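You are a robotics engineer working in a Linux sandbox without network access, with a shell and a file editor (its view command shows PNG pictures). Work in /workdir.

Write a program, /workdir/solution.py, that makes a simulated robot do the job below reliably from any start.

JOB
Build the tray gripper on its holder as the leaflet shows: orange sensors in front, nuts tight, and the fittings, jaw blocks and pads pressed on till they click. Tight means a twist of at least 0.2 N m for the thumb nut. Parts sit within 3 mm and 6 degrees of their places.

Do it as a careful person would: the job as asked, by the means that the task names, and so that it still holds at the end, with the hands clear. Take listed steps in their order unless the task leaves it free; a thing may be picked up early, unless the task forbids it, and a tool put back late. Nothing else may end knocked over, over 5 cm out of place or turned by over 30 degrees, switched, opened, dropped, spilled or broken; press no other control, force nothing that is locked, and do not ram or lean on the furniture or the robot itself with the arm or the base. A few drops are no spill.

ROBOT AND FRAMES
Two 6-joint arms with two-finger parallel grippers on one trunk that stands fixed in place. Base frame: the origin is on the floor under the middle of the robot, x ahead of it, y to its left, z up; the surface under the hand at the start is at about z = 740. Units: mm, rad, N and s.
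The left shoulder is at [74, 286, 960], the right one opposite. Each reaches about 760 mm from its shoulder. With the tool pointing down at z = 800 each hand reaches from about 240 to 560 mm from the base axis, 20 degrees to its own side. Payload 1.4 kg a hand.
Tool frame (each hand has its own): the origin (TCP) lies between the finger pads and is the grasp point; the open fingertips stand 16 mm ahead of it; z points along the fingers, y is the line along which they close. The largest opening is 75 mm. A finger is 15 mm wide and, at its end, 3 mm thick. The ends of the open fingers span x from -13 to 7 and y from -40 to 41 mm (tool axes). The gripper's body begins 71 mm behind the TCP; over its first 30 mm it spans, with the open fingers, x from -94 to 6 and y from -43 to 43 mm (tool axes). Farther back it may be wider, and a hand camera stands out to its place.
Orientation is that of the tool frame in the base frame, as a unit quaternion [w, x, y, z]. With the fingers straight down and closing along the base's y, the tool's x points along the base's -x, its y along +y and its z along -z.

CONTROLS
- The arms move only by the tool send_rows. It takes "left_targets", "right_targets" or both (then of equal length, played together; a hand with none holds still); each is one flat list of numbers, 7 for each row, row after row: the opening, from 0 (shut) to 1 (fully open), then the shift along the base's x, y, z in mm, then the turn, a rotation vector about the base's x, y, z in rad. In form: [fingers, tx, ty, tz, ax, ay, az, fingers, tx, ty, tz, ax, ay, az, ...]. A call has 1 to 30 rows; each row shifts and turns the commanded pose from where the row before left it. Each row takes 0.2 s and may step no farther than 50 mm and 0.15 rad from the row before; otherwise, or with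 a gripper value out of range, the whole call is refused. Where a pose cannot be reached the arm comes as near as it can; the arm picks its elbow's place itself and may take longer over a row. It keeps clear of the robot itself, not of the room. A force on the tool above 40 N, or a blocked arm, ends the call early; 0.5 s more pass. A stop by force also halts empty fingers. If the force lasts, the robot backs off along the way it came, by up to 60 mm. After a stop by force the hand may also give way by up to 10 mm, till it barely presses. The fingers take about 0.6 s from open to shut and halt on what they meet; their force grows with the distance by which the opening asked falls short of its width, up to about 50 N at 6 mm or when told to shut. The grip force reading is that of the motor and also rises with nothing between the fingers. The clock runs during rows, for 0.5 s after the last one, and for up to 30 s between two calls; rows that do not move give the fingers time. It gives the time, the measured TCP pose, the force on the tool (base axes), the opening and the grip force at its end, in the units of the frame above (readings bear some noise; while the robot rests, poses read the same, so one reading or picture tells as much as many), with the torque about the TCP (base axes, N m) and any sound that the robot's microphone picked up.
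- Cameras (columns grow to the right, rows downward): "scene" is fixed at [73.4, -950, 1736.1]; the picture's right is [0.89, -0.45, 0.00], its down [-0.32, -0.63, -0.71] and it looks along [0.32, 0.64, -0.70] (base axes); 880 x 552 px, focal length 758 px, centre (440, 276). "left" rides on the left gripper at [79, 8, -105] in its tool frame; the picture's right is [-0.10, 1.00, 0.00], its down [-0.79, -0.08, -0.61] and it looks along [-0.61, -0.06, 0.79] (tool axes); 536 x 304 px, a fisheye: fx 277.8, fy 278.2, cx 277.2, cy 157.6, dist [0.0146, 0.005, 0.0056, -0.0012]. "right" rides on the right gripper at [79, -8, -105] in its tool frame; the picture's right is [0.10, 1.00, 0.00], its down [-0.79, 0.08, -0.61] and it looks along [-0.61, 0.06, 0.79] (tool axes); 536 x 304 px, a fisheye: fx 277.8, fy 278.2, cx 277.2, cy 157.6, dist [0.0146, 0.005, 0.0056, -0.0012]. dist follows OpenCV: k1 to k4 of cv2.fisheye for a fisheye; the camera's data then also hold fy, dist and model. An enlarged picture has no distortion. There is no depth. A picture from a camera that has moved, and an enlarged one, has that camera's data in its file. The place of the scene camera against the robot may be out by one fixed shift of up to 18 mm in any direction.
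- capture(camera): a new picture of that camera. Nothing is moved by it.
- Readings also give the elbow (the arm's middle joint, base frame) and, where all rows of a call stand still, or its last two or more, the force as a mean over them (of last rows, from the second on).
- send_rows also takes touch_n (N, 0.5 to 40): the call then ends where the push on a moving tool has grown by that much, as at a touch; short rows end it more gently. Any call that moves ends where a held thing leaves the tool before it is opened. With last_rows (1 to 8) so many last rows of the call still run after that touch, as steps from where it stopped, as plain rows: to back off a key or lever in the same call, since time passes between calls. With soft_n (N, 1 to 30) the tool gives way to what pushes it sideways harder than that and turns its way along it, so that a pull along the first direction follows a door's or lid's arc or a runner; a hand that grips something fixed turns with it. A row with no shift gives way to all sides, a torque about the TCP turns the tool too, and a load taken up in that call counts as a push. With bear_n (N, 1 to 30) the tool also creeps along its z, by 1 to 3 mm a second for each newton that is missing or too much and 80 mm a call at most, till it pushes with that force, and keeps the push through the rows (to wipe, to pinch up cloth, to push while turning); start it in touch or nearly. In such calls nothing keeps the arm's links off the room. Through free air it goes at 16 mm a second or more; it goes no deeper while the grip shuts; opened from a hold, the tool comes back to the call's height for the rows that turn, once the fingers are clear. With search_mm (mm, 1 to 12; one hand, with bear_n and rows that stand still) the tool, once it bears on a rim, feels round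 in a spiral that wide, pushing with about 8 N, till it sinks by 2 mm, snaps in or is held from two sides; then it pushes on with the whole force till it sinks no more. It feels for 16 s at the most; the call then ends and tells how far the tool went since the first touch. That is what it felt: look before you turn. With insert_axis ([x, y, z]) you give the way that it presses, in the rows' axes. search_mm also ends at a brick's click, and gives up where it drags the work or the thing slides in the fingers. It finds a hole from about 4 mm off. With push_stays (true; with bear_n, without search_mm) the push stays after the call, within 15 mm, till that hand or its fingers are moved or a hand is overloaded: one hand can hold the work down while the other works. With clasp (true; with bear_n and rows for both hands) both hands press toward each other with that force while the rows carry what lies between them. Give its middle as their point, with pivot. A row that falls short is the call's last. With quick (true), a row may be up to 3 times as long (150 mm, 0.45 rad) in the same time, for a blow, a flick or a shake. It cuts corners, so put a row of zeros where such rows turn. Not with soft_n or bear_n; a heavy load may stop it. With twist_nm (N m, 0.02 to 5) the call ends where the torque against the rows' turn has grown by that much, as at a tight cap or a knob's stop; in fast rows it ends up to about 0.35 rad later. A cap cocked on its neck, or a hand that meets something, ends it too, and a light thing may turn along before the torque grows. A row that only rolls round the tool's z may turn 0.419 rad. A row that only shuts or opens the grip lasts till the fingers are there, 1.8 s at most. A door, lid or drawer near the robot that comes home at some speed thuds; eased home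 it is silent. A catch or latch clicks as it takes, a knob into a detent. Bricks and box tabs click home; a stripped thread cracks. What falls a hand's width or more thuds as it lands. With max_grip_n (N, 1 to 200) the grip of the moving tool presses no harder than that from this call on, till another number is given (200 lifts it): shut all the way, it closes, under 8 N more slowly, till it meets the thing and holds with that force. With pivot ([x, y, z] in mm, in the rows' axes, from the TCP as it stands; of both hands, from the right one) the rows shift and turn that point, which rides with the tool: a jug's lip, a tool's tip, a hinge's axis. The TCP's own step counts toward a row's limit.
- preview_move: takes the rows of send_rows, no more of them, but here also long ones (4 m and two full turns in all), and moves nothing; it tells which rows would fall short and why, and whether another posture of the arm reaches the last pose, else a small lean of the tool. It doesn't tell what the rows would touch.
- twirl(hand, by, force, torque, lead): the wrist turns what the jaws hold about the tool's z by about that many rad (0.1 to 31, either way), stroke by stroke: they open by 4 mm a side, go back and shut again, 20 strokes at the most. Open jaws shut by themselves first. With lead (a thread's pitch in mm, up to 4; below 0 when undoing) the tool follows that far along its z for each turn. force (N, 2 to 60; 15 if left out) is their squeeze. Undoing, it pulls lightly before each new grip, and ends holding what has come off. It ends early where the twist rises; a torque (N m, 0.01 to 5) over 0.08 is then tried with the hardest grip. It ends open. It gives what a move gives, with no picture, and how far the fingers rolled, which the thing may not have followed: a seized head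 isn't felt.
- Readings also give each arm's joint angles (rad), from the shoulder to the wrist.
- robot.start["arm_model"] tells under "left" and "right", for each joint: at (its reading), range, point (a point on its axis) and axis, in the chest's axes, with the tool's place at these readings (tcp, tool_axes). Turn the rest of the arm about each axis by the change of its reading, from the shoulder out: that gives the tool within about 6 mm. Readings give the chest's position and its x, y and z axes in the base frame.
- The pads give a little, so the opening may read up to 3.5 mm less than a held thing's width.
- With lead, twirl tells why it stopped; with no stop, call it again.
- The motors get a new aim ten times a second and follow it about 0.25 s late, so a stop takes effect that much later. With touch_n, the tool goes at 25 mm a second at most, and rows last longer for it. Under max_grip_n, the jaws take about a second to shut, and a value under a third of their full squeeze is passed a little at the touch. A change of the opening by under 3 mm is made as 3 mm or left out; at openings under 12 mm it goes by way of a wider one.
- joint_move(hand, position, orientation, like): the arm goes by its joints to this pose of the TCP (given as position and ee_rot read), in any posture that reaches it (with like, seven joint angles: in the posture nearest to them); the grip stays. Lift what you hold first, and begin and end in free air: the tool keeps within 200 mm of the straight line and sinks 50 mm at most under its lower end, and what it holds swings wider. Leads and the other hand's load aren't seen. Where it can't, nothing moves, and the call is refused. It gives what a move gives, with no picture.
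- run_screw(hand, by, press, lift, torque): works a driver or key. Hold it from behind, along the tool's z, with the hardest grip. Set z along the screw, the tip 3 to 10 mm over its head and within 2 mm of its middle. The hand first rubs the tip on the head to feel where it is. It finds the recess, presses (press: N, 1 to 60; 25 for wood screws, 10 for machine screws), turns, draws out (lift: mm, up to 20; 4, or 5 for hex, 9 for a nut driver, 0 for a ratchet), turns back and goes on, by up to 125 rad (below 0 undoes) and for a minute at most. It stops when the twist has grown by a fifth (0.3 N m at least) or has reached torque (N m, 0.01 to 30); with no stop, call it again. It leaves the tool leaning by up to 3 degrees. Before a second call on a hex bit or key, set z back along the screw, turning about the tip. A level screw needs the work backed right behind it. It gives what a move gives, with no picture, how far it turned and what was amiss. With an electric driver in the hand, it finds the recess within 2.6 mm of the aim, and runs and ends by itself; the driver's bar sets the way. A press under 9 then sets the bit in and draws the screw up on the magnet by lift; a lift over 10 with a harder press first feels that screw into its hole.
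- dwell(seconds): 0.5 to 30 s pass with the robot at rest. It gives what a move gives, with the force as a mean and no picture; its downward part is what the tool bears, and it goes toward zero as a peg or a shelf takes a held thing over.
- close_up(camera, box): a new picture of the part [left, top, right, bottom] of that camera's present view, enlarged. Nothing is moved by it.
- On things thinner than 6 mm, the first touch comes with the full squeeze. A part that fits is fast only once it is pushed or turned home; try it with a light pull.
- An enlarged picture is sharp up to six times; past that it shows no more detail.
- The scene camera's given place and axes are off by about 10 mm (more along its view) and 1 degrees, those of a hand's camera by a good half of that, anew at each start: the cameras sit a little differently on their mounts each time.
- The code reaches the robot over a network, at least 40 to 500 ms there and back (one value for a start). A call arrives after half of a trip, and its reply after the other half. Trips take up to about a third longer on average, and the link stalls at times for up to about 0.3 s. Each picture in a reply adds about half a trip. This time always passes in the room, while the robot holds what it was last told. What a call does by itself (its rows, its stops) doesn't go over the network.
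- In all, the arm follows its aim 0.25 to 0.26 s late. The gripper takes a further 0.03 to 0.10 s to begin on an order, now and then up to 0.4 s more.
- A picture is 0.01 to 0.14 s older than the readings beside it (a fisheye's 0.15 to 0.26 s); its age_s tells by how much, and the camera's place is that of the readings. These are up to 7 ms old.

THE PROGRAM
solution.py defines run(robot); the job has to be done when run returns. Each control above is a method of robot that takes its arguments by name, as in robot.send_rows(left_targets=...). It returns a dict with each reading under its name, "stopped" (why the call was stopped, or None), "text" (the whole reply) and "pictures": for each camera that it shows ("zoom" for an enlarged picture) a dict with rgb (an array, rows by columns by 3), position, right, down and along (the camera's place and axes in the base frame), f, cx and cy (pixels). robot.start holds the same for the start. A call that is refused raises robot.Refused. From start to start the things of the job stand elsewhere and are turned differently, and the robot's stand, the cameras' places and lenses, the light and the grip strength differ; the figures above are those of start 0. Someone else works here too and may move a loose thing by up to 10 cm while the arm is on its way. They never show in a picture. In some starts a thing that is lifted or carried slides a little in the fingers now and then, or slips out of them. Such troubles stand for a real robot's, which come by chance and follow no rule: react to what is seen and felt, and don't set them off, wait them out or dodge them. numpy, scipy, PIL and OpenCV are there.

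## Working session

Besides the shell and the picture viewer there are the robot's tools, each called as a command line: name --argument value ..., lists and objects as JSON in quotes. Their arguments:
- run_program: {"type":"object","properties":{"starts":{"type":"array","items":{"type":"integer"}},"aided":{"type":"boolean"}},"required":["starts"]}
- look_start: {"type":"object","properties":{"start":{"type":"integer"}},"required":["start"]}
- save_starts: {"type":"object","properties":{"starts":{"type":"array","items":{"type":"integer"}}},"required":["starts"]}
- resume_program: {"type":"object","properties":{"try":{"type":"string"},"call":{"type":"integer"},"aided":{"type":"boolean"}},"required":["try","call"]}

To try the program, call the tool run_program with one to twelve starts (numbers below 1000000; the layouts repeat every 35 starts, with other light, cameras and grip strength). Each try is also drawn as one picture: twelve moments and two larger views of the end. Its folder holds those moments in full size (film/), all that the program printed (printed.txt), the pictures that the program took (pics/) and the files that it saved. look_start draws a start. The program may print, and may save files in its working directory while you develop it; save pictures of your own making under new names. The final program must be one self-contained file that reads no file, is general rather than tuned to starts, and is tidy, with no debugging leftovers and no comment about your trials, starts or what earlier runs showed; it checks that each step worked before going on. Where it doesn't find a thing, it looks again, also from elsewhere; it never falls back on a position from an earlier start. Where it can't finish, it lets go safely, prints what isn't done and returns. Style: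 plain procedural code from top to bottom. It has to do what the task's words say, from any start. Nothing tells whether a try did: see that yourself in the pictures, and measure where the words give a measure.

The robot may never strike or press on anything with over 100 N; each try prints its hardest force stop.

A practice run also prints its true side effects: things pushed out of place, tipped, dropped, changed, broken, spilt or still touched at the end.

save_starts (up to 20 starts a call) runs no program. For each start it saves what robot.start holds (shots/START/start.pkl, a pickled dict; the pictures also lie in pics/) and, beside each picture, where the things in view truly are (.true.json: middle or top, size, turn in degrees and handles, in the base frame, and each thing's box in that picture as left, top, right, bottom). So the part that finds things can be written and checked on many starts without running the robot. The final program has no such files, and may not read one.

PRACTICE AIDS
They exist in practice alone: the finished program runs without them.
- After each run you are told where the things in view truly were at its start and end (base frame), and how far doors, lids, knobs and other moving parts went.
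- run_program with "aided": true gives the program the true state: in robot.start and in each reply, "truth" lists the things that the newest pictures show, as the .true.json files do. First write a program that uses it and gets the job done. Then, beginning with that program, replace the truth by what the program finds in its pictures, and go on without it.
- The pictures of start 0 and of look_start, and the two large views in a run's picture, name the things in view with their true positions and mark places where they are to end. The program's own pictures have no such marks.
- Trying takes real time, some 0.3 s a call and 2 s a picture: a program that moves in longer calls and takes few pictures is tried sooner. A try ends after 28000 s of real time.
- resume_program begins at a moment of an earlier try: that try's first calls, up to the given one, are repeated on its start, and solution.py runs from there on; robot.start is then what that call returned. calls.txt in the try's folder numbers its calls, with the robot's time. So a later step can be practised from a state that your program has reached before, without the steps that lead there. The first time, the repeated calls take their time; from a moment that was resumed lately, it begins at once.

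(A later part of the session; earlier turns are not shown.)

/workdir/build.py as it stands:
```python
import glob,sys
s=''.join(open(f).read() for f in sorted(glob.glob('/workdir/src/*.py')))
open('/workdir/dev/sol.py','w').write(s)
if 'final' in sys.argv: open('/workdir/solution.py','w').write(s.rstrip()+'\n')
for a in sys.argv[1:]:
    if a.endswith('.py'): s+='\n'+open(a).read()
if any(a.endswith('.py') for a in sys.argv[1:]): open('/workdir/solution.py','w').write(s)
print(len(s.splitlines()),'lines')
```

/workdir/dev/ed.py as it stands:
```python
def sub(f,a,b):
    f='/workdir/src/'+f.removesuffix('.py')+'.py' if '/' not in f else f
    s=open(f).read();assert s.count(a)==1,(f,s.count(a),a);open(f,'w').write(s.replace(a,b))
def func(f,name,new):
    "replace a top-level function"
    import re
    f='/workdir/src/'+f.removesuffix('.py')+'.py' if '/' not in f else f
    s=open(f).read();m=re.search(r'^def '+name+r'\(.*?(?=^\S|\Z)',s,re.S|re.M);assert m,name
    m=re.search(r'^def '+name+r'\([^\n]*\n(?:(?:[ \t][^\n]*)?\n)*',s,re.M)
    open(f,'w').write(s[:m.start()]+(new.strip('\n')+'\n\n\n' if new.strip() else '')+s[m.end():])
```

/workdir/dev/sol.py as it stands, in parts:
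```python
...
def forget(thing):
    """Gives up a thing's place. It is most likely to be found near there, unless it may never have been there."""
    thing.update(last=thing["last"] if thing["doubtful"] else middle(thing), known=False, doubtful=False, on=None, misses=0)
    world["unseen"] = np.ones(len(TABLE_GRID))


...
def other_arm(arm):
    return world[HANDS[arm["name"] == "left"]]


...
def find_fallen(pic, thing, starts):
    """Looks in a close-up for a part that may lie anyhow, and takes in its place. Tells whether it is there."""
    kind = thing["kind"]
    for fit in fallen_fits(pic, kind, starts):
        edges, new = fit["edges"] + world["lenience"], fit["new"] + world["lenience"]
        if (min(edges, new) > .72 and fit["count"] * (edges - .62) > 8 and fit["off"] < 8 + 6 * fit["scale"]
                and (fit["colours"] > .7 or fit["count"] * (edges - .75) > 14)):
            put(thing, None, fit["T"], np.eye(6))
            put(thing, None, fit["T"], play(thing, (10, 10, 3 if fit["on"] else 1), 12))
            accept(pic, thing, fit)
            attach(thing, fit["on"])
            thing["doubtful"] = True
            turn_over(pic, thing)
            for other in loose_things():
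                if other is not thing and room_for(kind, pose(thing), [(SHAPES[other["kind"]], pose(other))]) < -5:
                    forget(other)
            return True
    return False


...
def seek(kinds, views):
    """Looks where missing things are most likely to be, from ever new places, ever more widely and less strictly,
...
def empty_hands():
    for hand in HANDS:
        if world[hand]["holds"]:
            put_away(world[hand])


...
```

```bash
cd /workdir; cat src/70_motion.py
```

```text
# ---------------------------------------------------------------------------------- moving

def tool_reading(reply, hand):
    w, x, y, z = reply[hand + "_ee_rot"]
    return frame(Rotation.from_quat([x, y, z, w]).as_matrix(), reply[hand + "_position"])


def listen(reply):
    """Counts the thuds, and the parts that have clicked home and not popped off again."""
    heard = str(reply.get("heard", ""))
    world["clicks"] += heard.count("snap") + heard.count("click") - heard.count("pop")
    world["thuds"] += "thud" in heard


def note(reply):
    """Takes over the readings of a reply."""
    for hand in HANDS:
        arm = world[hand]
        arm.update(read=tool_reading(reply, hand), gap=reply[hand + "_finger_gap"], force=np.array(reply[hand + "_force"]))
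        if arm["holds"] and arm["gap"] < max(arm["width"] - 5, 1):
            print(f"The {arm['holds']['kind']} has slipped out of the {hand} hand.")
            forget(arm["holds"])
            arm["holds"] = None
    listen(reply)


def send(arm, frames=(), rest=1, shut=(), start=None, **options):
    """Sends the tool through frames, given as it would read them, with the fingers shut in those rows.
    Its aim is taken to be at start, or else where it is. Gives the last reply."""
    hand, before = arm["name"], arm["read"]
    frames = np.array([before if start is None else start, *frames])
    steps = [np.r_[b[:3, 3] - a[:3, 3], turn_vector(b[:3, :3] @ a[:3, :3].T)] for a, b in zip(frames, frames[1:])]
    rows = []
    for i, step in enumerate(steps + [np.zeros(6)] * rest):
        parts = int(max(length(step[:3]) / 49, length(step[3:]) / .148) / (3 if options.get("quick") else 1)) + 1
        rows += [[arm["opening"] * (i not in shut), *map(float, step / parts)]] * parts
    for i in range(0, len(rows), 30):
        reply = world["robot"].send_rows(**{hand + "_targets": sum(rows[i:i + 30], [])}, **options)
        note(reply)
        if reply["stopped"]:
            break
    free = len(frames) > 1 and start is None and not reply["stopped"]
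    q = joints_for(hand, frames if free else np.array([before, arm["read"]]), as_read=True)[0]
    for change in np.diff(q, axis=0):
        arm["lag"] = np.clip(arm["lag"] + change / .0016, -1, 1)
    shake(arm, np.abs(q[-1] - q[0]).max(), .02)
    return reply


def set_jaws(arm, gap):
    arm["opening"] = float(gap) / 75
    return send(arm)


def glide(arm, goal, pace=14., **options):
    """Moves the tool straight to a frame, by that many mm a row."""
    start, end = arm["read"], reading_for(arm, goal)
    count = int(max(length(end[:3, 3] - start[:3, 3]) / pace, angle_between(start, end) / .08)) + 1
    return send(arm, between(start, end, count), **options)


def miss(arm, goal, point=16 * Z):
    """How far a point of the tool is from where it would be with the tool at goal, and the angle between the two."""
    T = pose(arm)
    return length(apply(T, point) - apply(goal, point)), angle_between(T, goal)


def creep(arm, goal, within, point=16 * Z):
    """Glides to a frame, and corrects once more if the joints' friction leaves the tool off it."""
    for _ in range(2):
        distance, angle = miss(arm, goal, point)
        if distance < within and angle < within * DEG:
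            break
        share = 1 - .25 * (distance < 2)
        if glide(arm, pose(arm) @ twist(share * untwist(inverse(pose(arm)) @ goal)))["stopped"]:
            break


def push(arm, way, force, pace=3.):
    """Moves the tool by up to way, until it meets that force. Tells whether it did."""
    start, count = arm["read"], int(length(way) / pace) + 1
    if send(arm, shift(np.outer(np.arange(1, count + 1) / count, way)) @ start, 0, touch_n=force)["stopped"]:
        return True
    beyond = start[:3, 3] + way - arm["read"][:3, 3]
    if length(beyond) > 2.5:
        send(arm, shift(np.outer([-.5, -1], beyond)) @ arm["read"], 0)
    return False


def lean(arm, force, point, ahead=0., wiggle=0.):
    """Goes a few mm ahead, presses with a point of the tool, wiggles sideways by so many mm, and eases off again.
    Each joint's aim is set off by just what it gives under that force, so nothing is twisted or pushed aside."""
    hand, as_read = arm["name"], arm["read"] @ inverse(pose(arm))
    force = as_read[:3, :3] @ force
    there = shift(ahead * unit(force)) @ arm["read"]
    q = joints_for(hand, there, as_read=True)[0]
    _, points, axes = skeleton(hand, q, as_read=True)
    give = np.cross(axes, apply(as_read, point) - points) @ force / STIFFNESS
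    give = np.clip(q + give, np.minimum(q, LOWEST), np.maximum(q, HIGHEST)) - q
    count = int(max(length(force) / 6 + 1, np.abs(give).sum() / .1)) + 1
    aims = [*between(arm["read"], there, 2)] if ahead else []
    aims += [*skeleton(hand, q + np.outer(np.arange(1, count + 1) / count, give), as_read=True)[0]]
    if wiggle:
        circle = turn(np.outer(np.arange(9) * 2 * np.pi / 5, unit(force))) @ unit(np.cross(force, X))
        aims += [*(shift(wiggle * np.r_[.5, .7, .8, .9, 1, 1, 1, 1, 0][:, None] * circle) @ aims[-1])]
    if not send(arm, aims, start=arm["read"])["stopped"]:
        send(arm, between(aims[-1], arm["read"], count), 0, start=aims[-1])


def follow(arm, path):
    """Goes along true joint values, more slowly round their corners and with a load. Tells whether it got through;
    where the arm is held back, its aim is taken back too."""
    hand, q, pace = arm["name"], [path[0]], 22 if arm["holds"] else 44
    for a, b in zip(path, path[1:]):
        T = skeleton(hand, np.linspace(a, b, 41))[0]
        turns = angle_between(T[1:], T[:-1])
        way = np.r_[0, np.cumsum(np.maximum(length(np.diff(T[:, :3, 3], axis=0)) / pace, turns / .13))]
        spent = np.r_[0, np.cumsum(np.diff(way) / np.minimum(.4 + .6 * np.minimum(way[1:], way[-1] - way[:-1]), 1))]
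        q += list(np.linspace(a, b, 41)[0] + np.outer(
            np.interp(np.linspace(0, spent[-1], int(spent[-1]) + 2)[1:], spent, np.linspace(0, 1, 41)), b - a))
    biases = np.linspace(bias_of(arm), bias_of(arm, reading_for(arm, skeleton(hand, path[-1])[0])), len(q))
    aims = skeleton(hand, np.array(q) - biases, as_read=True)[0][1:]
    reply = send(arm, aims, rest=2)
    short, at_limit = length(aims[-1][:3, 3] - arm["read"][:3, 3]), joints_for(hand, arm["read"], as_read=True)[1] < .04
    if not reply["stopped"] and (short > (6 if at_limit else 12) or "leant on" in reply["text"]):
        send(arm, [arm["read"]], start=aims[-1])
        return False
    return not reply["stopped"]


def fingers_free(arm, gap):
    """Whether the fingers can go to that gap where they are, and meet nothing."""
    room = robot_clearance(arm["name"], np.tile(pose(arm), (9, 1, 1)), np.linspace(arm["gap"], gap, 9), bodies(), 3)
    return room.min() > min(2, room[0] - .5)


def travel(arm, goal, gap=None):
    """Takes the tool to a frame on a free way, with the other arm parked; without a frame, parks it.
    Sets empty fingers to gap on the way."""
    other = other_arm(arm)
    if not other["parked"] and goal is not None:
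        travel(other, None)
    if gap is not None and not fingers_free(arm, gap) and not travel(arm, None):
        return False
    arm["parked"] = goal is None
    goal = skeleton(arm["name"], PARKED[arm["name"]])[0] if goal is None else goal
    load = arm["holds"]
    if gap is not None and gap < arm["gap"] - 20:
        set_jaws(arm, gap)
    elif gap is not None:
        arm["opening"] = float(gap) / 75
    for _ in range(2):
        path = find_path(arm, goal, max(arm["gap"], gap or 0))
        if path is None or arm["holds"] is not load:
            return False
        if follow(arm, path) and miss(arm, goal)[0] < 6:
            return arm["holds"] is load
    return False


# ---------------------------------------------------------------------------------- looking

def snap(arm, pixels=None, least=45):
    """A picture of an arm's camera: the whole view, or a close-up that takes in these pixels of it.
    A picture is older than its readings, so the arm is first given time to settle."""
    robot, hand = world["robot"], arm["name"]
    time.sleep(.3)
    world["pictures"] += 1
    if pixels is None:
        reply = robot.capture(camera=hand)
    else:
        size = arm["lens"]["size"]
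        low, high = np.clip(pixels.min(0), 0, size), np.clip(pixels.max(0), 0, size)
        half = int(np.clip((high - low).max() / 2 + 8, least, size[1] / 2))
        centre = np.clip((low + high) / 2, half, size - half).astype(int)
        reply = robot.close_up(camera=hand, box=np.r_[centre - half, centre + half].tolist())
    listen(reply)
    return read_picture(arm, reply["pictures"][hand if pixels is None else "zoom"])


def look_at(arm, points, but=(), least=70):
    """A close-up of points in the base frame, with the bearings that it gives taken in."""
    pic = snap(arm, project(arm["lens"], apply(inverse(pose(arm["camera"])), points)), least)
    observe_fingers(pic)
    take_bearings(pic, but)
    return pic


def corners_of(thing):
    return apply(pose(thing), SHAPES[thing["kind"]]["corners"])


def missing():
    """The kinds of which some thing's place is not known, those that are easily told first. A fixture comes with its parts."""
    kinds = [kind for kind in KINDS if any(t["kind"] == kind and not t["known"] for t in world["things"])]
    return [kind for kind in kinds if not any(part == kind for fixture in kinds for part, _ in KIT.get(fixture, ()))]


def sight(arm, T, points, obstacles=None):
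    """How well, from 0 to 1, an arm's camera sees points with the tool at the frames T. With obstacles, for one frame."""
    camera = T @ arm["camera"]["base"]
    seen = apply(inverse(camera), points)
    pixels = project(arm["lens"], seen)
    well = inside(arm["lens"], pixels, 25) * (pixels[..., 1] < arm["lens"]["centre"][1] + 20)
    well = well * np.clip(1.7 - length(seen) / 300, 0, 1)
    return well if obstacles is None else well * ~hidden(camera[:3, 3], points, obstacles + [(hand_shape(75), T)])


def go_and_see(points, been, but=()):
    """Takes the camera that can do it best to a new place from which these points show. Gives its arm, or None."""
    views, obstacles = [], bodies(but)
    for arm in (world[hand] for hand in HANDS if not world[hand]["holds"]):
        q = world["random"].uniform((-1.4, -.4, .6, 0, -.8, -1.6), (1.4, 1.3, 2.4, 1.4, .8, 1.6), (6000, 6))
        tools = skeleton(arm["name"], q)[0]
        eyes = tools @ arm["camera"]["base"]
        fine = (tools[:, 2, 3] > TABLE + 90) & (tools[:, 0, 3] > 240) & (eyes[:, 2, 2] < -.5)
        tools = tools[fine & np.all([length(eyes[:, :3, 3] - eye) > 110 for eye in been + [0 * Z]], axis=0)]
        tools = tools[np.argsort(-sight(arm, tools, points).mean(1) + .1 * length(tools[:, :3, 3] - points.mean(0)) / 300)[:60]]
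        tools = tools[robot_clearance(arm["name"], tools, 75., bodies() + hazards(), 30) > 25][:14]
        views += [(sight(arm, T, points, obstacles).mean() + .05 * (not arm["parked"]), arm, T) for T in tools]
    for _, arm, T in sorted(views, key=lambda view: -view[0])[:3]:
        if travel(arm, T, 75):
            been.append(pose(arm["camera"])[:3, 3])
            return arm
    return None


def lookout_points():
    """The points of TABLE_GRID, lifted out of the fixtures."""
    covered = np.any([distance_to(body, apply(inverse(T), TABLE_GRID)) < 2 for body, T in bodies()], axis=0)
    return TABLE_GRID + 24 * covered[:, None] * Z


def inspect(arm, pic):
    """Recognises the fixtures in a whole view, and loose parts in close-ups of the spots that are left."""
    observe_fingers(pic)
    if take_bearings(pic):
        forget_the_gone(pic)
    free = recognise(pic, [kind for kind in missing() if kind in FIXTURES])
    note_table(pic)
    eye = pose(arm["camera"])[:3, 3]
    world["unseen"] *= 1 - .8 * sight(arm, pose(arm), lookout_points(), bodies())
    for pixels, _ in blobs(pic, (free > 1) & (pic["colours"][0][..., GREEN] == 0))[:14]:
        distance = length(table_points(pic, pixels).mean(0) - eye)
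        if not missing() or distance > 480 or (free[tuple(pixels.astype(int).T[::-1])] > 0).mean() < .4:
            continue
        close = snap(arm, pixels, int(np.clip(18000 / distance, 45, 70)))
        take_bearings(close)
        recognise(close, missing())
        free = open_pixels(pic)


def inspect_for(arm, pic, thing):
    """Takes close-ups of the places in a whole view at which a fallen part may lie."""
    body, tried = SHAPES[thing["kind"]], []
    for fit in fallen_fits(pic, thing["kind"], []):
        place = apply(fit["T"], body["middle"])
        if len(tried) < 4 and all(length(place - other) > 30 for other in tried):
            tried.append(place)
            if find_fallen(look_at(arm, apply(fit["T"], body["corners"]), least=55), thing, [fit["T"]]):
                return


def viewpoints():
    """Tool frames, high over the table, from which the cameras see all of it."""
    rows = ((270, 990, 0), (400, 975, 12), (500, 955, 28))
    order = ((0, 170), (0, 420), (1, 420), (1, 170), (2, 170), (2, 420))
    return [(world[hand], shift((rows[i][0], side * y, rows[i][1])) @ about(Y, (180 - rows[i][2]) * DEG))
            for hand, side in (("right", -1), ("left", 1)) for i, y in order]


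def survey():
    """Looks over the whole table for all things."""
    for arm, T in viewpoints():
        if missing() and travel(arm, T, 75):
            inspect(arm, snap(arm))
    seek(FIXTURES, 20)
    seek(KINDS, 4)


def seek(kinds, views):
    """Looks where missing things are most likely to be, from ever new places, ever more widely and less strictly,
    until all of these kinds are found."""
    been = []
    for view in range(views):
        lost = [t for t in world["things"] if t["kind"] in kinds and t["kind"] in missing() and not t["known"]]
        if not lost:
            return
        points = lookout_points()
        odds = sum(.05 if t["last"] is None else .004 + np.exp(-.5 * (length((points - t["last"])[:, :2]) / 75) ** 2)
                   for t in lost)
        odds = (odds * world["unseen"]) ** (8 / (8 + view)) * (within_table(points) > -1)
        del been[:-12]
        if arm := go_and_see(world["random"].choice(points, 120, p=odds / odds.sum()), been):
            pic = snap(arm)
            inspect(arm, pic)
            for thing in lost:
                if not thing["known"] and thing["kind"] not in FIXTURES:
                    inspect_for(arm, pic, thing)
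        world["lenience"] = min(world["lenience"] + .015, .1)
```

```bash
cd /workdir; cat > /tmp/p56.py <<'EOF'
from ed import *
sub('70_motion','''    Sets empty fingers to gap on the way."""
    other = other_arm(arm)
    if not other["parked"] and goal is not None:
''','''    Sets the fingers to gap on the way, and so does not go if they are to hold on to something."""
    other = other_arm(arm)
    if gap is not None and arm["holds"]:
        return False
    if not other["parked"] and goal is not None:
''')
sub('90_run','''            forget(other)
        seek([other["kind"]], 20)
''','''            forget(other)
        empty_hands()
        seek([other["kind"]], 20)
''')
EOF
cd dev; PYTHONPATH=.:$PYTHONPATH python3 /tmp/p56.py; cd ..; ls dev/KEEP; rm -f dev/KEEP; python3 build.py dev/hook.py; python3 -m pyflakes dev/sol.py 2>&1 | head; awk 'length>130' dev/sol.py | wc -l; tail -5 solution.py | cut -c1-200; df -h /workdir | tail -1; cp -r src dev/src_033
```

```text
dev/KEEP
2955 lines
python3.13: No module named pyflakes
0
            world.clear();world.update(_nearest(robot.start),robot=rob,grips={});note(robot.start);D['key']=_key(robot.start);D['keycall']=0
        else: begin(rob)
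        main()
    except Exception: L(traceback.format_exc());print(traceback.format_exc()[-900:])
    flush();report();print('real %.0f s, clock %.0f, calls %d, pics %d'%(time.time()-D['t0'],D['clock'],D['calls'],D['n']))
/dev/vda        252G   23G   59G  28% /
```

run_program --starts '[56,92,62,66,55,58,59,60,61,63,64,65]' --aided true

```text
start 56: the program ran to its end; ended at 1509 s after 774 calls; force stops 0; side effects: none; picture: runs/033_start56/film.png
truly, at the start (base frame, mm): adapter plate middle [505.0, 107.0, 745.0], turned 77.0 degrees; gripper head middle [420.0, 119.0, 760.0], turned 86.0 degrees; dowel pin middle [481.0, -187.0, 755.0], turned 63.0 degrees; finger plate middle [590.0, -243.0, 799.0], turned -90.0 degrees; lock pin middle [535.0, -374.0, 764.0], turned 90.0 degrees; tray sensor middle [401.0, -354.0, 768.0], turned -90.0 degrees; rubber buffer middle [596.0, -519.0, 757.0], turned -16.0 degrees; dowel pin middle [348.0, -144.0, 755.0], turned 112.0 degrees; finger plate middle [590.0, -287.0, 799.0], turned -90.0 degrees; lock pin middle [535.0, -426.0, 764.0], turned 90.0 degrees; tray sensor middle [449.0, -354.0, 768.0], turned -90.0 degrees; rubber buffer middle [662.0, -396.0, 756.0], turned 55.0 degrees; thumb nut middle [395.0, -45.0, 747.0], turned -11.0 degrees; air fitting middle [401.0, -306.0, 763.0], turned -90.0 degrees; jaw block middle [623.0, 122.0, 752.0], turned -96.0 degrees; finger pad middle [655.0, -330.0, 749.0], turned -102.0 degrees
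truly, at the end (base frame, mm): adapter plate middle [530.0, -51.0, 785.0], turned -90.0 degrees; gripper head middle [530.0, -50.0, 810.0], turned -90.0 degrees; finger plate middle [530.0, 25.0, 889.0], turned -90.0 degrees; lock pin middle [530.0, 33.0, 844.0], turned 177.0 degrees; tray sensor middle [483.0, -125.0, 865.0], turned -90.0 degrees; rubber buffer middle [577.0, -125.0, 858.0], turned 12.0 degrees; dowel pin middle [545.0, -37.0, 783.0], turned 77.0 degrees; finger plate middle [531.0, -125.0, 889.0], turned -89.0 degrees; lock pin middle [530.0, -133.0, 844.0], turned 10.0 degrees; tray sensor middle [483.0, 26.0, 865.0], turned -16.0 degrees; rubber buffer middle [576.0, 25.0, 858.0], turned 78.0 degrees; thumb nut middle [530.0, -92.0, 829.0], turned -65.0 degrees; air fitting middle [524.0, -36.0, 827.0], turned -91.0 degrees; jaw block middle [530.0, 25.0, 838.0], turned -90.0 degrees; finger pad middle [530.0, 25.0, 943.0], turned -91.0 degrees; thumb nut middle [530.0, -8.0, 829.0], turned 33.0 degrees
The tray gripper is built.
missing []
real 2587 s, clock 1508, calls 774, pics 255

start 92: the program ran to its end; ended at 1392 s after 849 calls; force stops 0; side effects: none; picture: runs/033_start92/film.png
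truly, at the start (base frame, mm): adapter plate middle [642.0, 61.0, 745.0], turned 83.0 degrees; gripper head middle [488.0, 446.0, 760.0], turned -101.0 degrees; dowel pin middle [616.0, 186.0, 755.0], turned 126.0 degrees; finger plate middle [590.0, -93.0, 799.0], turned -90.0 degrees; lock pin middle [535.0, -224.0, 764.0], turned 90.0 degrees; tray sensor middle [401.0, -204.0, 768.0], turned -90.0 degrees; rubber buffer middle [514.0, -336.0, 757.0], turned 138.0 degrees; dowel pin middle [388.0, -351.0, 755.0], turned 21.0 degrees; finger plate middle [590.0, -136.0, 799.0], turned -90.0 degrees; lock pin middle [535.0, -276.0, 764.0], turned 90.0 degrees; tray sensor middle [449.0, -204.0, 768.0], turned -90.0 degrees; rubber buffer middle [373.0, -83.0, 756.0], turned -135.0 degrees; thumb nut middle [462.0, 151.0, 747.0], turned -103.0 degrees; air fitting middle [401.0, -156.0, 763.0], turned -90.0 degrees; jaw block middle [547.0, 271.0, 756.0], turned -64.0 degrees; finger pad middle [746.0, -95.0, 749.0], turned 7.0 degrees
truly, at the end (base frame, mm): adapter plate middle [530.0, 100.0, 785.0], turned -90.0 degrees; gripper head middle [529.0, 101.0, 810.0], turned -90.0 degrees; dowel pin middle [545.0, 87.0, 783.0], turned 114.0 degrees; finger plate middle [529.0, 176.0, 889.0], turned -91.0 degrees; lock pin middle [529.0, 184.0, 844.0], turned 170.0 degrees; tray sensor middle [483.0, 177.0, 865.0], turned -92.0 degrees; rubber buffer middle [576.0, 175.0, 858.0], turned -142.0 degrees; finger plate middle [530.0, 26.0, 889.0], turned -89.0 degrees; lock pin middle [530.0, 18.0, 844.0], turned 173.0 degrees; tray sensor middle [482.0, 25.0, 865.0], turned -44.0 degrees; rubber buffer middle [577.0, 27.0, 858.0], turned -128.0 degrees; thumb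 nut middle [530.0, 142.0, 829.0], turned -150.0 degrees; air fitting middle [523.0, 87.0, 827.0], turned -89.0 degrees; jaw block middle [530.0, 26.0, 838.0], turned -89.0 degrees; finger pad middle [529.0, 176.0, 943.0], turned 89.0 degrees; thumb nut middle [530.0, 58.0, 829.0], turned -65.0 degrees
The tray gripper is built.
missing []
real 2474 s, clock 1392, calls 849, pics 277

start 62: the program ran to its end; ended at 1285 s after 792 calls; force stops 3, the hardest at 43 N; side effects: none; picture: runs/033_start62/film.png
truly, at the start (base frame, mm): adapter plate middle [531.0, 342.0, 745.0], turned 139.0 degrees; gripper head middle [428.0, 158.0, 760.0], turned -51.0 degrees; dowel pin middle [454.0, 15.0, 755.0], turned -150.0 degrees; finger plate middle [590.0, -193.0, 799.0], turned -90.0 degrees; lock pin middle [535.0, -324.0, 764.0], turned 90.0 degrees; tray sensor middle [401.0, -304.0, 768.0], turned -90.0 degrees; rubber buffer middle [576.0, -164.0, 757.0], turned -112.0 degrees; dowel pin middle [505.0, -127.0, 755.0], turned -53.0 degrees; finger plate middle [590.0, -236.0, 799.0], turned -90.0 degrees; lock pin middle [535.0, -376.0, 764.0], turned 90.0 degrees; tray sensor middle [449.0, -304.0, 768.0], turned -90.0 degrees; rubber buffer middle [444.0, -465.0, 756.0], turned 138.0 degrees; thumb nut middle [413.0, -15.0, 747.0], turned -98.0 degrees; air fitting middle [401.0, -256.0, 763.0], turned -90.0 degrees; jaw block middle [637.0, 152.0, 756.0], turned -122.0 degrees; finger pad middle [668.0, -284.0, 749.0], turned -87.0 degrees
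truly, at the end (base frame, mm): adapter plate middle [530.0, 0.0, 785.0], turned -90.0 degrees; gripper head middle [530.0, 1.0, 810.0], turned -89.0 degrees; dowel pin middle [545.0, -13.0, 783.0], turned -123.0 degrees; finger plate middle [529.0, 76.0, 889.0], turned -89.0 degrees; lock pin middle [529.0, 84.0, 844.0], turned 179.0 degrees; tray sensor middle [482.0, 75.0, 865.0], turned 0.0 degrees; rubber buffer middle [578.0, -74.0, 858.0], turned -71.0 degrees; finger plate middle [531.0, -74.0, 889.0], turned -89.0 degrees; lock pin middle [531.0, -82.0, 844.0], turned 170.0 degrees; tray sensor middle [484.0, -75.0, 865.0], turned -90.0 degrees; rubber buffer middle [576.0, 76.0, 858.0], turned 142.0 degrees; thumb nut middle [530.0, -42.0, 829.0], turned -135.0 degrees; air fitting middle [524.0, 15.0, 827.0], turned 31.0 degrees; jaw block middle [531.0, -74.0, 838.0], turned -89.0 degrees; finger pad middle [531.0, -74.0, 943.0], turned -90.0 degrees; thumb nut middle [530.0, 42.0, 829.0], turned -137.0 degrees
The tray gripper is built.
missing []
real 2339 s, clock 1285, calls 792, pics 261

start 66: the program ran to its end; ended at 1208 s after 757 calls; force stops 0; side effects: none; picture: runs/033_start66/film.png
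truly, at the start (base frame, mm): adapter plate middle [395.0, 162.0, 745.0], turned -18.0 degrees; gripper head middle [388.0, 348.0, 760.0], turned -46.0 degrees; dowel pin middle [446.0, -105.0, 755.0], turned -130.0 degrees; finger plate middle [540.0, -193.0, 799.0], turned -90.0 degrees; lock pin middle [485.0, -324.0, 764.0], turned 90.0 degrees; tray sensor middle [351.0, -304.0, 768.0], turned -90.0 degrees; rubber buffer middle [293.0, -250.0, 757.0], turned 171.0 degrees; dowel pin middle [603.0, 47.0, 755.0], turned -45.0 degrees; finger plate middle [540.0, -237.0, 799.0], turned -90.0 degrees; lock pin middle [485.0, -376.0, 764.0], turned 90.0 degrees; tray sensor middle [399.0, -304.0, 768.0], turned -90.0 degrees; rubber buffer middle [462.0, -269.0, 756.0], turned 90.0 degrees; thumb nut middle [392.0, 11.0, 747.0], turned -113.0 degrees; air fitting middle [351.0, -256.0, 763.0], turned -90.0 degrees; jaw block middle [602.0, 158.0, 752.0], turned 111.0 degrees; finger pad middle [631.0, -299.0, 749.0], turned -65.0 degrees
truly, at the end (base frame, mm): adapter plate middle [480.0, 0.0, 785.0], turned -90.0 degrees; gripper head middle [480.0, 0.0, 810.0], turned -90.0 degrees; finger plate middle [480.0, 75.0, 889.0], turned -89.0 degrees; lock pin middle [479.0, 83.0, 844.0], turned -180.0 degrees; tray sensor middle [433.0, 74.0, 865.0], turned -88.0 degrees; rubber buffer middle [526.0, 77.0, 858.0], turned 179.0 degrees; finger plate middle [480.0, -75.0, 889.0], turned -90.0 degrees; lock pin middle [480.0, -82.0, 844.0], turned 170.0 degrees; tray sensor middle [432.0, -74.0, 865.0], turned -91.0 degrees; rubber buffer middle [527.0, -75.0, 858.0], turned 144.0 degrees; thumb nut middle [480.0, 42.0, 829.0], turned -160.0 degrees; air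 fitting middle [473.0, 14.0, 827.0], turned -106.0 degrees; jaw block middle [479.0, 75.0, 838.0], turned 92.0 degrees; finger pad middle [480.0, -75.0, 943.0], turned -90.0 degrees; thumb nut middle [480.0, -42.0, 829.0], turned -168.0 degrees; air fitting middle [474.0, -14.0, 827.0], turned -90.0 degrees
The tray gripper is built.
missing []
real 2252 s, clock 1208, calls 757, pics 265

start 55: the program ran to its end; ended at 1618 s after 817 calls; force stops 0; side effects: none; picture: runs/033_start55/film.png
truly, at the start (base frame, mm): adapter plate middle [391.0, 266.0, 745.0], turned 144.0 degrees; gripper head middle [272.0, 328.0, 760.0], turned -96.0 degrees; dowel pin middle [437.0, -343.0, 755.0], turned -138.0 degrees; finger plate middle [490.0, -93.0, 799.0], turned -90.0 degrees; lock pin middle [435.0, -224.0, 764.0], turned 90.0 degrees; tray sensor middle [301.0, -204.0, 768.0], turned -90.0 degrees; rubber buffer middle [532.0, 11.0, 757.0], turned -148.0 degrees; dowel pin middle [377.0, -400.0, 755.0], turned -138.0 degrees; finger plate middle [490.0, -136.0, 799.0], turned -90.0 degrees; tray sensor middle [349.0, -204.0, 768.0], turned -90.0 degrees; rubber buffer middle [227.0, -179.0, 756.0], turned 30.0 degrees; thumb nut middle [295.0, 99.0, 747.0], turned -61.0 degrees; air fitting middle [301.0, -156.0, 763.0], turned -90.0 degrees; jaw block middle [509.0, 241.0, 752.0], turned 148.0 degrees; finger pad middle [534.0, -228.0, 749.0], turned 71.0 degrees; thumb nut middle [301.0, 165.0, 747.0], turned 4.0 degrees
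truly, at the end (base frame, mm): adapter plate middle [429.0, 100.0, 785.0], turned -90.0 degrees; gripper head middle [430.0, 100.0, 810.0], turned -90.0 degrees; finger plate middle [430.0, 175.0, 889.0], turned -91.0 degrees; lock pin middle [430.0, 183.0, 844.0], turned 176.0 degrees; tray sensor middle [383.0, 176.0, 865.0], turned -92.0 degrees; rubber buffer middle [477.0, 174.0, 858.0], turned -133.0 degrees; finger plate middle [430.0, 25.0, 889.0], turned -90.0 degrees; lock pin middle [430.0, 17.0, 844.0], turned 9.0 degrees; tray sensor middle [383.0, 25.0, 865.0], turned -90.0 degrees; rubber buffer middle [476.0, 25.0, 858.0], turned 83.0 degrees; thumb nut middle [430.0, 58.0, 829.0], turned -109.0 degrees; air fitting middle [424.0, 86.0, 827.0], turned -90.0 degrees; jaw block middle [430.0, 175.0, 838.0], turned 89.0 degrees; finger pad middle [430.0, 25.0, 943.0], turned 91.0 degrees; thumb nut middle [430.0, 142.0, 829.0], turned -36.0 degrees; air fitting middle [424.0, 114.0, 827.0], turned -105.0 degrees
The dowel has slipped out of the right hand.
The jaw has slipped out of the left hand.
The tray gripper is built.
missing []
real 2662 s, clock 1618, calls 817, pics 266

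start 58: the program ran to its end; ended at 1326 s after 717 calls; force stops 0; side effects: none; picture: runs/033_start58/film.png
truly, at the start (base frame, mm): adapter plate middle [554.0, 349.0, 745.0], turned 172.0 degrees; gripper head middle [408.0, 333.0, 760.0], turned -114.0 degrees; dowel pin middle [410.0, -46.0, 755.0], turned -121.0 degrees; finger plate middle [540.0, -143.0, 799.0], turned -90.0 degrees; lock pin middle [485.0, -274.0, 764.0], turned 90.0 degrees; tray sensor middle [351.0, -254.0, 768.0], turned -90.0 degrees; rubber buffer middle [301.0, -34.0, 757.0], turned 21.0 degrees; dowel pin middle [540.0, -64.0, 755.0], turned 146.0 degrees; finger plate middle [540.0, -187.0, 799.0], turned -90.0 degrees; lock pin middle [485.0, -326.0, 764.0], turned 90.0 degrees; tray sensor middle [399.0, -254.0, 768.0], turned -90.0 degrees; rubber buffer middle [669.0, -22.0, 756.0], turned -113.0 degrees; thumb nut middle [343.0, 191.0, 747.0], turned 100.0 degrees; air fitting middle [351.0, -206.0, 763.0], turned -90.0 degrees; jaw block middle [628.0, 202.0, 756.0], turned -97.0 degrees; finger pad middle [682.0, -272.0, 749.0], turned -74.0 degrees
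truly, at the end (base frame, mm): adapter plate middle [479.0, 50.0, 785.0], turned -90.0 degrees; gripper head middle [480.0, 51.0, 810.0], turned -90.0 degrees; finger plate middle [480.0, 126.0, 889.0], turned -90.0 degrees; lock pin middle [479.0, 133.0, 844.0], turned 4.0 degrees; tray sensor middle [433.0, 125.0, 865.0], turned -16.0 degrees; rubber buffer middle [527.0, -25.0, 858.0], turned -45.0 degrees; finger plate middle [480.0, -25.0, 889.0], turned -90.0 degrees; lock pin middle [480.0, -32.0, 844.0], turned 170.0 degrees; tray sensor middle [433.0, -24.0, 865.0], turned -89.0 degrees; rubber buffer middle [526.0, 126.0, 858.0], turned -118.0 degrees; thumb nut middle [480.0, 92.0, 829.0], turned -122.0 degrees; air fitting middle [474.0, 65.0, 827.0], turned -90.0 degrees; jaw block middle [480.0, 126.0, 838.0], turned -90.0 degrees; finger pad middle [480.0, 126.0, 943.0], turned 89.0 degrees; thumb nut middle [480.0, 8.0, 829.0], turned -47.0 degrees; air fitting middle [474.0, 37.0, 827.0], turned -99.0 degrees
The nut has slipped out of the left hand.
The tray gripper is built.
missing []
real 2160 s, clock 1326, calls 717, pics 248

start 59: the program ran to its end; ended at 1216 s after 744 calls; force stops 0; side effects: none; picture: runs/033_start59/film.png
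truly, at the start (base frame, mm): adapter plate middle [355.0, 62.0, 745.0], turned 165.0 degrees; gripper head middle [524.0, 84.0, 760.0], turned -10.0 degrees; dowel pin middle [447.0, -183.0, 755.0], turned -5.0 degrees; finger plate middle [540.0, -243.0, 799.0], turned -90.0 degrees; lock pin middle [485.0, -374.0, 764.0], turned 90.0 degrees; tray sensor middle [351.0, -354.0, 768.0], turned -90.0 degrees; rubber buffer middle [298.0, -475.0, 757.0], turned -76.0 degrees; dowel pin middle [462.0, -326.0, 755.0], turned 91.0 degrees; finger plate middle [540.0, -287.0, 799.0], turned -90.0 degrees; lock pin middle [485.0, -426.0, 764.0], turned 90.0 degrees; tray sensor middle [399.0, -354.0, 768.0], turned -90.0 degrees; rubber buffer middle [333.0, -453.0, 748.0], turned -173.0 degrees; thumb nut middle [402.0, -134.0, 747.0], turned -79.0 degrees; air fitting middle [351.0, -306.0, 763.0], turned -90.0 degrees; jaw block middle [532.0, 156.0, 756.0], turned -88.0 degrees; finger pad middle [637.0, -345.0, 749.0], turned 172.0 degrees
truly, at the end (base frame, mm): adapter plate middle [479.0, -50.0, 785.0], turned -90.0 degrees; gripper head middle [480.0, -50.0, 810.0], turned -90.0 degrees; dowel pin middle [495.0, -63.0, 783.0], turned -9.0 degrees; finger plate middle [480.0, 25.0, 889.0], turned -90.0 degrees; lock pin middle [481.0, 33.0, 844.0], turned 177.0 degrees; tray sensor middle [433.0, 25.0, 865.0], turned -15.0 degrees; rubber buffer middle [526.0, -125.0, 858.0], turned -80.0 degrees; dowel pin middle [495.0, -37.0, 783.0], turned 99.0 degrees; finger plate middle [480.0, -125.0, 889.0], turned -90.0 degrees; lock pin middle [480.0, -133.0, 844.0], turned 10.0 degrees; tray sensor middle [432.0, -125.0, 865.0], turned -90.0 degrees; rubber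 buffer middle [527.0, 25.0, 858.0], turned -57.0 degrees; thumb nut middle [480.0, -8.0, 829.0], turned -117.0 degrees; air fitting middle [474.0, -36.0, 827.0], turned -53.0 degrees; jaw block middle [480.0, -125.0, 838.0], turned -90.0 degrees; finger pad middle [480.0, 25.0, 943.0], turned 89.0 degrees
The tray gripper is built.
missing []
real 2336 s, clock 1216, calls 744, pics 258

start 60: the program ran to its end; ended at 1242 s after 768 calls; force stops 0; side effects: none; picture: runs/033_start60/film.png
truly, at the start (base frame, mm): adapter plate middle [356.0, 291.0, 745.0], turned -58.0 degrees; gripper head middle [361.0, 166.0, 760.0], turned 3.0 degrees; dowel pin middle [574.0, -25.0, 755.0], turned 156.0 degrees; finger plate middle [490.0, -143.0, 799.0], turned -90.0 degrees; lock pin middle [435.0, -274.0, 764.0], turned 90.0 degrees; tray sensor middle [301.0, -254.0, 768.0], turned -90.0 degrees; rubber buffer middle [455.0, -77.0, 757.0], turned 69.0 degrees; dowel pin middle [569.0, -112.0, 755.0], turned 137.0 degrees; finger plate middle [490.0, -186.0, 799.0], turned -90.0 degrees; lock pin middle [435.0, -326.0, 764.0], turned 90.0 degrees; tray sensor middle [349.0, -254.0, 768.0], turned -90.0 degrees; rubber buffer middle [668.0, -143.0, 756.0], turned 48.0 degrees; thumb nut middle [324.0, -36.0, 747.0], turned -83.0 degrees; air fitting middle [301.0, -206.0, 763.0], turned -90.0 degrees; jaw block middle [565.0, 61.0, 752.0], turned 176.0 degrees; finger pad middle [641.0, -241.0, 749.0], turned -54.0 degrees
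truly, at the end (base frame, mm): adapter plate middle [429.0, 50.0, 785.0], turned -90.0 degrees; gripper head middle [429.0, 50.0, 810.0], turned -90.0 degrees; finger plate middle [430.0, 125.0, 889.0], turned -89.0 degrees; lock pin middle [429.0, 134.0, 844.0], turned 10.0 degrees; tray sensor middle [382.0, 125.0, 865.0], turned -90.0 degrees; rubber buffer middle [476.0, 126.0, 858.0], turned 67.0 degrees; finger plate middle [430.0, -25.0, 889.0], turned -90.0 degrees; lock pin middle [430.0, -32.0, 844.0], turned 112.0 degrees; tray sensor middle [383.0, -25.0, 865.0], turned -90.0 degrees; rubber buffer middle [476.0, -24.0, 858.0], turned 43.0 degrees; thumb nut middle [430.0, 8.0, 829.0], turned -130.0 degrees; air fitting middle [423.0, 64.0, 827.0], turned -114.0 degrees; jaw block middle [429.0, 125.0, 838.0], turned -90.0 degrees; finger pad middle [430.0, 125.0, 943.0], turned -89.0 degrees; thumb nut middle [430.0, 92.0, 829.0], turned -106.0 degrees; air fitting middle [423.0, 36.0, 827.0], turned -90.0 degrees
The tray gripper is built.
missing []
real 2229 s, clock 1242, calls 768, pics 263

start 61: the program ran to its end; ended at 1390 s after 818 calls; force stops 0; side effects: none; picture: runs/033_start61/film.png
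truly, at the start (base frame, mm): adapter plate middle [390.0, 363.0, 745.0], turned 96.0 degrees; gripper head middle [258.0, 386.0, 760.0], turned -93.0 degrees; dowel pin middle [273.0, -175.0, 755.0], turned -21.0 degrees; finger plate middle [490.0, -93.0, 799.0], turned -90.0 degrees; lock pin middle [435.0, -224.0, 764.0], turned 90.0 degrees; tray sensor middle [301.0, -204.0, 768.0], turned -90.0 degrees; rubber buffer middle [331.0, 60.0, 757.0], turned 143.0 degrees; dowel pin middle [460.0, -374.0, 755.0], turned 7.0 degrees; finger plate middle [490.0, -137.0, 799.0], turned -90.0 degrees; lock pin middle [435.0, -276.0, 764.0], turned 90.0 degrees; tray sensor middle [349.0, -204.0, 768.0], turned -90.0 degrees; rubber buffer middle [551.0, -246.0, 756.0], turned -58.0 degrees; thumb nut middle [358.0, 239.0, 747.0], turned -40.0 degrees; air fitting middle [301.0, -156.0, 763.0], turned -90.0 degrees; jaw block middle [522.0, 292.0, 756.0], turned -81.0 degrees; finger pad middle [526.0, -199.0, 749.0], turned -94.0 degrees
truly, at the end (base frame, mm): adapter plate middle [430.0, 100.0, 785.0], turned -90.0 degrees; gripper head middle [430.0, 101.0, 810.0], turned -90.0 degrees; finger plate middle [430.0, 176.0, 889.0], turned -91.0 degrees; lock pin middle [430.0, 183.0, 844.0], turned 177.0 degrees; tray sensor middle [383.0, 176.0, 865.0], turned -93.0 degrees; rubber buffer middle [477.0, 175.0, 858.0], turned 168.0 degrees; finger plate middle [429.0, 26.0, 889.0], turned -90.0 degrees; lock pin middle [430.0, 18.0, 844.0], turned 10.0 degrees; tray sensor middle [382.0, 26.0, 865.0], turned -90.0 degrees; rubber buffer middle [476.0, 25.0, 858.0], turned -63.0 degrees; thumb nut middle [430.0, 58.0, 829.0], turned -71.0 degrees; air fitting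 middle [423.0, 87.0, 827.0], turned -91.0 degrees; jaw block middle [429.0, 26.0, 838.0], turned -90.0 degrees; finger pad middle [429.0, 26.0, 943.0], turned -89.0 degrees; thumb nut middle [430.0, 142.0, 829.0], turned -175.0 degrees; air fitting middle [424.0, 115.0, 827.0], turned -106.0 degrees
The nut has slipped out of the left hand.
The pad has slipped out of the right hand.
The tray gripper is built.
missing []
real 2383 s, clock 1390, calls 818, pics 269

start 63: the program ran to its end; ended at 1708 s after 904 calls; force stops 0; side effects: none; picture: runs/033_start63/film.png
truly, at the start (base frame, mm): adapter plate middle [473.0, 294.0, 745.0], turned 50.0 degrees; gripper head middle [274.0, 246.0, 760.0], turned 125.0 degrees; dowel pin middle [433.0, -366.0, 755.0], turned -44.0 degrees; finger plate middle [440.0, -243.0, 799.0], turned -90.0 degrees; lock pin middle [385.0, -374.0, 764.0], turned 90.0 degrees; tray sensor middle [251.0, -354.0, 768.0], turned -90.0 degrees; rubber buffer middle [189.0, -305.0, 757.0], turned -86.0 degrees; dowel pin middle [319.0, -484.0, 755.0], turned 85.0 degrees; finger plate middle [440.0, -287.0, 799.0], turned -90.0 degrees; lock pin middle [385.0, -426.0, 764.0], turned 90.0 degrees; tray sensor middle [299.0, -354.0, 768.0], turned -90.0 degrees; rubber buffer middle [200.0, -405.0, 756.0], turned 57.0 degrees; thumb nut middle [286.0, -72.0, 747.0], turned 111.0 degrees; air fitting middle [251.0, -306.0, 763.0], turned -90.0 degrees; jaw block middle [440.0, 124.0, 756.0], turned -80.0 degrees; finger pad middle [557.0, -360.0, 749.0], turned -49.0 degrees
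truly, at the end (base frame, mm): adapter plate middle [379.0, -50.0, 785.0], turned -90.0 degrees; gripper head middle [380.0, -50.0, 810.0], turned -90.0 degrees; finger plate middle [379.0, 25.0, 889.0], turned -89.0 degrees; lock pin middle [380.0, -133.0, 844.0], turned -9.0 degrees; tray sensor middle [332.0, 23.0, 865.0], turned -59.0 degrees; rubber buffer middle [427.0, 26.0, 858.0], turned -159.0 degrees; finger plate middle [380.0, -124.0, 889.0], turned -90.0 degrees; lock pin middle [379.0, 32.0, 844.0], turned 1.0 degrees; tray sensor middle [333.0, -126.0, 865.0], turned -90.0 degrees; rubber buffer middle [427.0, -126.0, 858.0], turned 20.0 degrees; thumb nut middle [380.0, -92.0, 829.0], turned 67.0 degrees; air fitting middle [374.0, -36.0, 827.0], turned -90.0 degrees; jaw block middle [380.0, -125.0, 838.0], turned -90.0 degrees; finger pad middle [379.0, 24.0, 943.0], turned -89.0 degrees; thumb nut middle [380.0, -8.0, 829.0], turned 57.0 degrees; air fitting middle [374.0, -64.0, 827.0], turned -52.0 degrees
The nut has slipped out of the right hand.
The tray gripper is built.
missing []
real 2949 s, clock 1708, calls 904, pics 343

start 64: the program ran to its end; ended at 1321 s after 819 calls; force stops 0; side effects: none; picture: runs/033_start64/film.png
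truly, at the start (base frame, mm): adapter plate middle [323.0, 379.0, 745.0], turned 8.0 degrees; gripper head middle [307.0, 525.0, 760.0], turned 114.0 degrees; dowel pin middle [276.0, 125.0, 755.0], turned 127.0 degrees; finger plate middle [490.0, -43.0, 799.0], turned -90.0 degrees; lock pin middle [435.0, -174.0, 764.0], turned 90.0 degrees; tray sensor middle [301.0, -154.0, 768.0], turned -90.0 degrees; rubber buffer middle [635.0, -163.0, 757.0], turned -151.0 degrees; dowel pin middle [573.0, 241.0, 755.0], turned 111.0 degrees; finger plate middle [490.0, -86.0, 799.0], turned -90.0 degrees; lock pin middle [435.0, -226.0, 764.0], turned 90.0 degrees; tray sensor middle [349.0, -154.0, 768.0], turned -90.0 degrees; rubber buffer middle [340.0, 108.0, 756.0], turned 177.0 degrees; thumb nut middle [322.0, 275.0, 747.0], turned -102.0 degrees; air fitting middle [301.0, -106.0, 763.0], turned -90.0 degrees; jaw block middle [457.0, 356.0, 752.0], turned 103.0 degrees; finger pad middle [567.0, -171.0, 749.0], turned -92.0 degrees
truly, at the end (base frame, mm): adapter plate middle [430.0, 151.0, 785.0], turned -90.0 degrees; gripper head middle [429.0, 150.0, 810.0], turned -90.0 degrees; dowel pin middle [445.0, 137.0, 783.0], turned 152.0 degrees; finger plate middle [429.0, 75.0, 889.0], turned -90.0 degrees; lock pin middle [429.0, 233.0, 844.0], turned 177.0 degrees; tray sensor middle [382.0, 75.0, 865.0], turned -90.0 degrees; rubber buffer middle [477.0, 225.0, 858.0], turned -96.0 degrees; dowel pin middle [445.0, 163.0, 783.0], turned 138.0 degrees; finger plate middle [429.0, 225.0, 889.0], turned -91.0 degrees; lock pin middle [429.0, 67.0, 844.0], turned 1.0 degrees; tray sensor middle [383.0, 226.0, 865.0], turned -92.0 degrees; rubber buffer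 middle [476.0, 75.0, 858.0], turned -175.0 degrees; thumb nut middle [430.0, 108.0, 829.0], turned -141.0 degrees; air fitting middle [423.0, 136.0, 827.0], turned -105.0 degrees; jaw block middle [429.0, 225.0, 838.0], turned 89.0 degrees; finger pad middle [429.0, 225.0, 943.0], turned 88.0 degrees
The tray gripper is built.
missing []
real 2361 s, clock 1321, calls 819, pics 271

start 65: the program ran to its end; ended at 1470 s after 771 calls; force stops 0; side effects: none; picture: runs/033_start65/film.png
truly, at the start (base frame, mm): adapter plate middle [326.0, 532.0, 745.0], turned 117.0 degrees; gripper head middle [337.0, 346.0, 760.0], turned -137.0 degrees; dowel pin middle [354.0, -274.0, 755.0], turned -75.0 degrees; finger plate middle [490.0, -43.0, 799.0], turned -90.0 degrees; lock pin middle [435.0, -174.0, 764.0], turned 90.0 degrees; tray sensor middle [301.0, -154.0, 768.0], turned -90.0 degrees; rubber buffer middle [270.0, -307.0, 757.0], turned 166.0 degrees; dowel pin middle [620.0, -260.0, 755.0], turned 19.0 degrees; finger plate middle [490.0, -87.0, 799.0], turned -90.0 degrees; lock pin middle [435.0, -226.0, 764.0], turned 90.0 degrees; tray sensor middle [349.0, -154.0, 768.0], turned -90.0 degrees; rubber buffer middle [245.0, -135.0, 756.0], turned -15.0 degrees; thumb nut middle [296.0, 159.0, 747.0], turned 123.0 degrees; air fitting middle [301.0, -106.0, 763.0], turned -90.0 degrees; jaw block middle [517.0, 346.0, 752.0], turned -99.0 degrees; finger pad middle [524.0, -142.0, 749.0], turned 39.0 degrees
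truly, at the end (base frame, mm): adapter plate middle [430.0, 150.0, 785.0], turned -90.0 degrees; gripper head middle [430.0, 149.0, 810.0], turned -90.0 degrees; finger plate middle [430.0, 74.0, 889.0], turned -91.0 degrees; lock pin middle [431.0, 232.0, 844.0], turned 175.0 degrees; tray sensor middle [383.0, 75.0, 865.0], turned -92.0 degrees; rubber buffer middle [477.0, 224.0, 858.0], turned 168.0 degrees; dowel pin middle [445.0, 137.0, 783.0], turned 59.0 degrees; finger plate middle [430.0, 225.0, 889.0], turned -91.0 degrees; lock pin middle [430.0, 65.0, 844.0], turned 2.0 degrees; tray sensor middle [384.0, 225.0, 865.0], turned -92.0 degrees; rubber buffer middle [477.0, 74.0, 858.0], turned -4.0 degrees; thumb nut middle [430.0, 192.0, 829.0], turned 79.0 degrees; air fitting middle [424.0, 135.0, 827.0], turned -106.0 degrees; jaw block middle [430.0, 74.0, 838.0], turned -91.0 degrees; finger pad middle [430.0, 226.0, 943.0], turned -92.0 degrees; thumb nut middle [430.0, 108.0, 829.0], turned 24.0 degrees
The tray gripper is built.
missing []
real 2417 s, clock 1470, calls 771, pics 253
```

```bash
cd /workdir; grep -n -E "above 40|over 40|force on the tool" runs/033_start62/log.txt | grep -v TOUCH | cut -c1-330; python3 dev/sm.py runs/033_start62/ | sed 's/ sk0,0//g; s/GO_AND_SEE/G/g; s/ !check_load(c[0-9]*)//g' | cut -c1-300
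```

```text
978: 607.3 c231     send_ r n18 o0 [-12.5  -5.2  -9.5] {'quick': True} -> t356.6 [537.3, -47.1, 869.4] F [-3.2, -4.0, 8.1] T [0.09, -0.13, -0.04] gap 38.4 0.1 row 18: the force on the tool passed its limit at 43 N (the readings are from after the stop) [reset] {'stops so far': '1, the hardest at 43 N'}
1010: 646.4 c242     send_ r n18 o0 [-13.9  -5.5  -9.7] {'quick': True} -> t381.2 [534.3, -46.8, 869.5] F [-2.4, -4.4, 14.0] T [0.13, -0.16, -0.08] gap 39.2 0.1 row 18: the force on the tool passed its limit at 43 N (the readings are from after the stop) [reset] {'stops so far': '2, the hardest at 43 N'}
1039: 683.8 c252     send_ r n19 o0 [-19.2 -35.5 -16.6] {'quick': True} -> t405.5 [509.8, -17.0, 871.6] F [-2.9, -1.0, 6.1] T [0.07, -0.04, -0.03] gap 38.9 0.1 row 19: the force on the tool passed its limit at 42 N (the readings are from after the stop) [reset] {'stops so far': '3, the hardest at 43 N'}
```

```bash
cd /workdir; for s in 56 92 66 55 58 59 60 61 63 64 65; do echo "== $s"; python3 dev/sm.py runs/033_start$s/ | sed 's/ sk0,0//g; s/GO_AND_SEE/G/g; s/ !check_load(c[0-9]*)//g' | grep -E '!|nudge|NUDGE|forget|FORGET' | cut -c1-260; done
```

```text
== 56
== 92
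== 66
== 55
== 58
== 59
== 60
== 61
== 63
== 64
== 65
```

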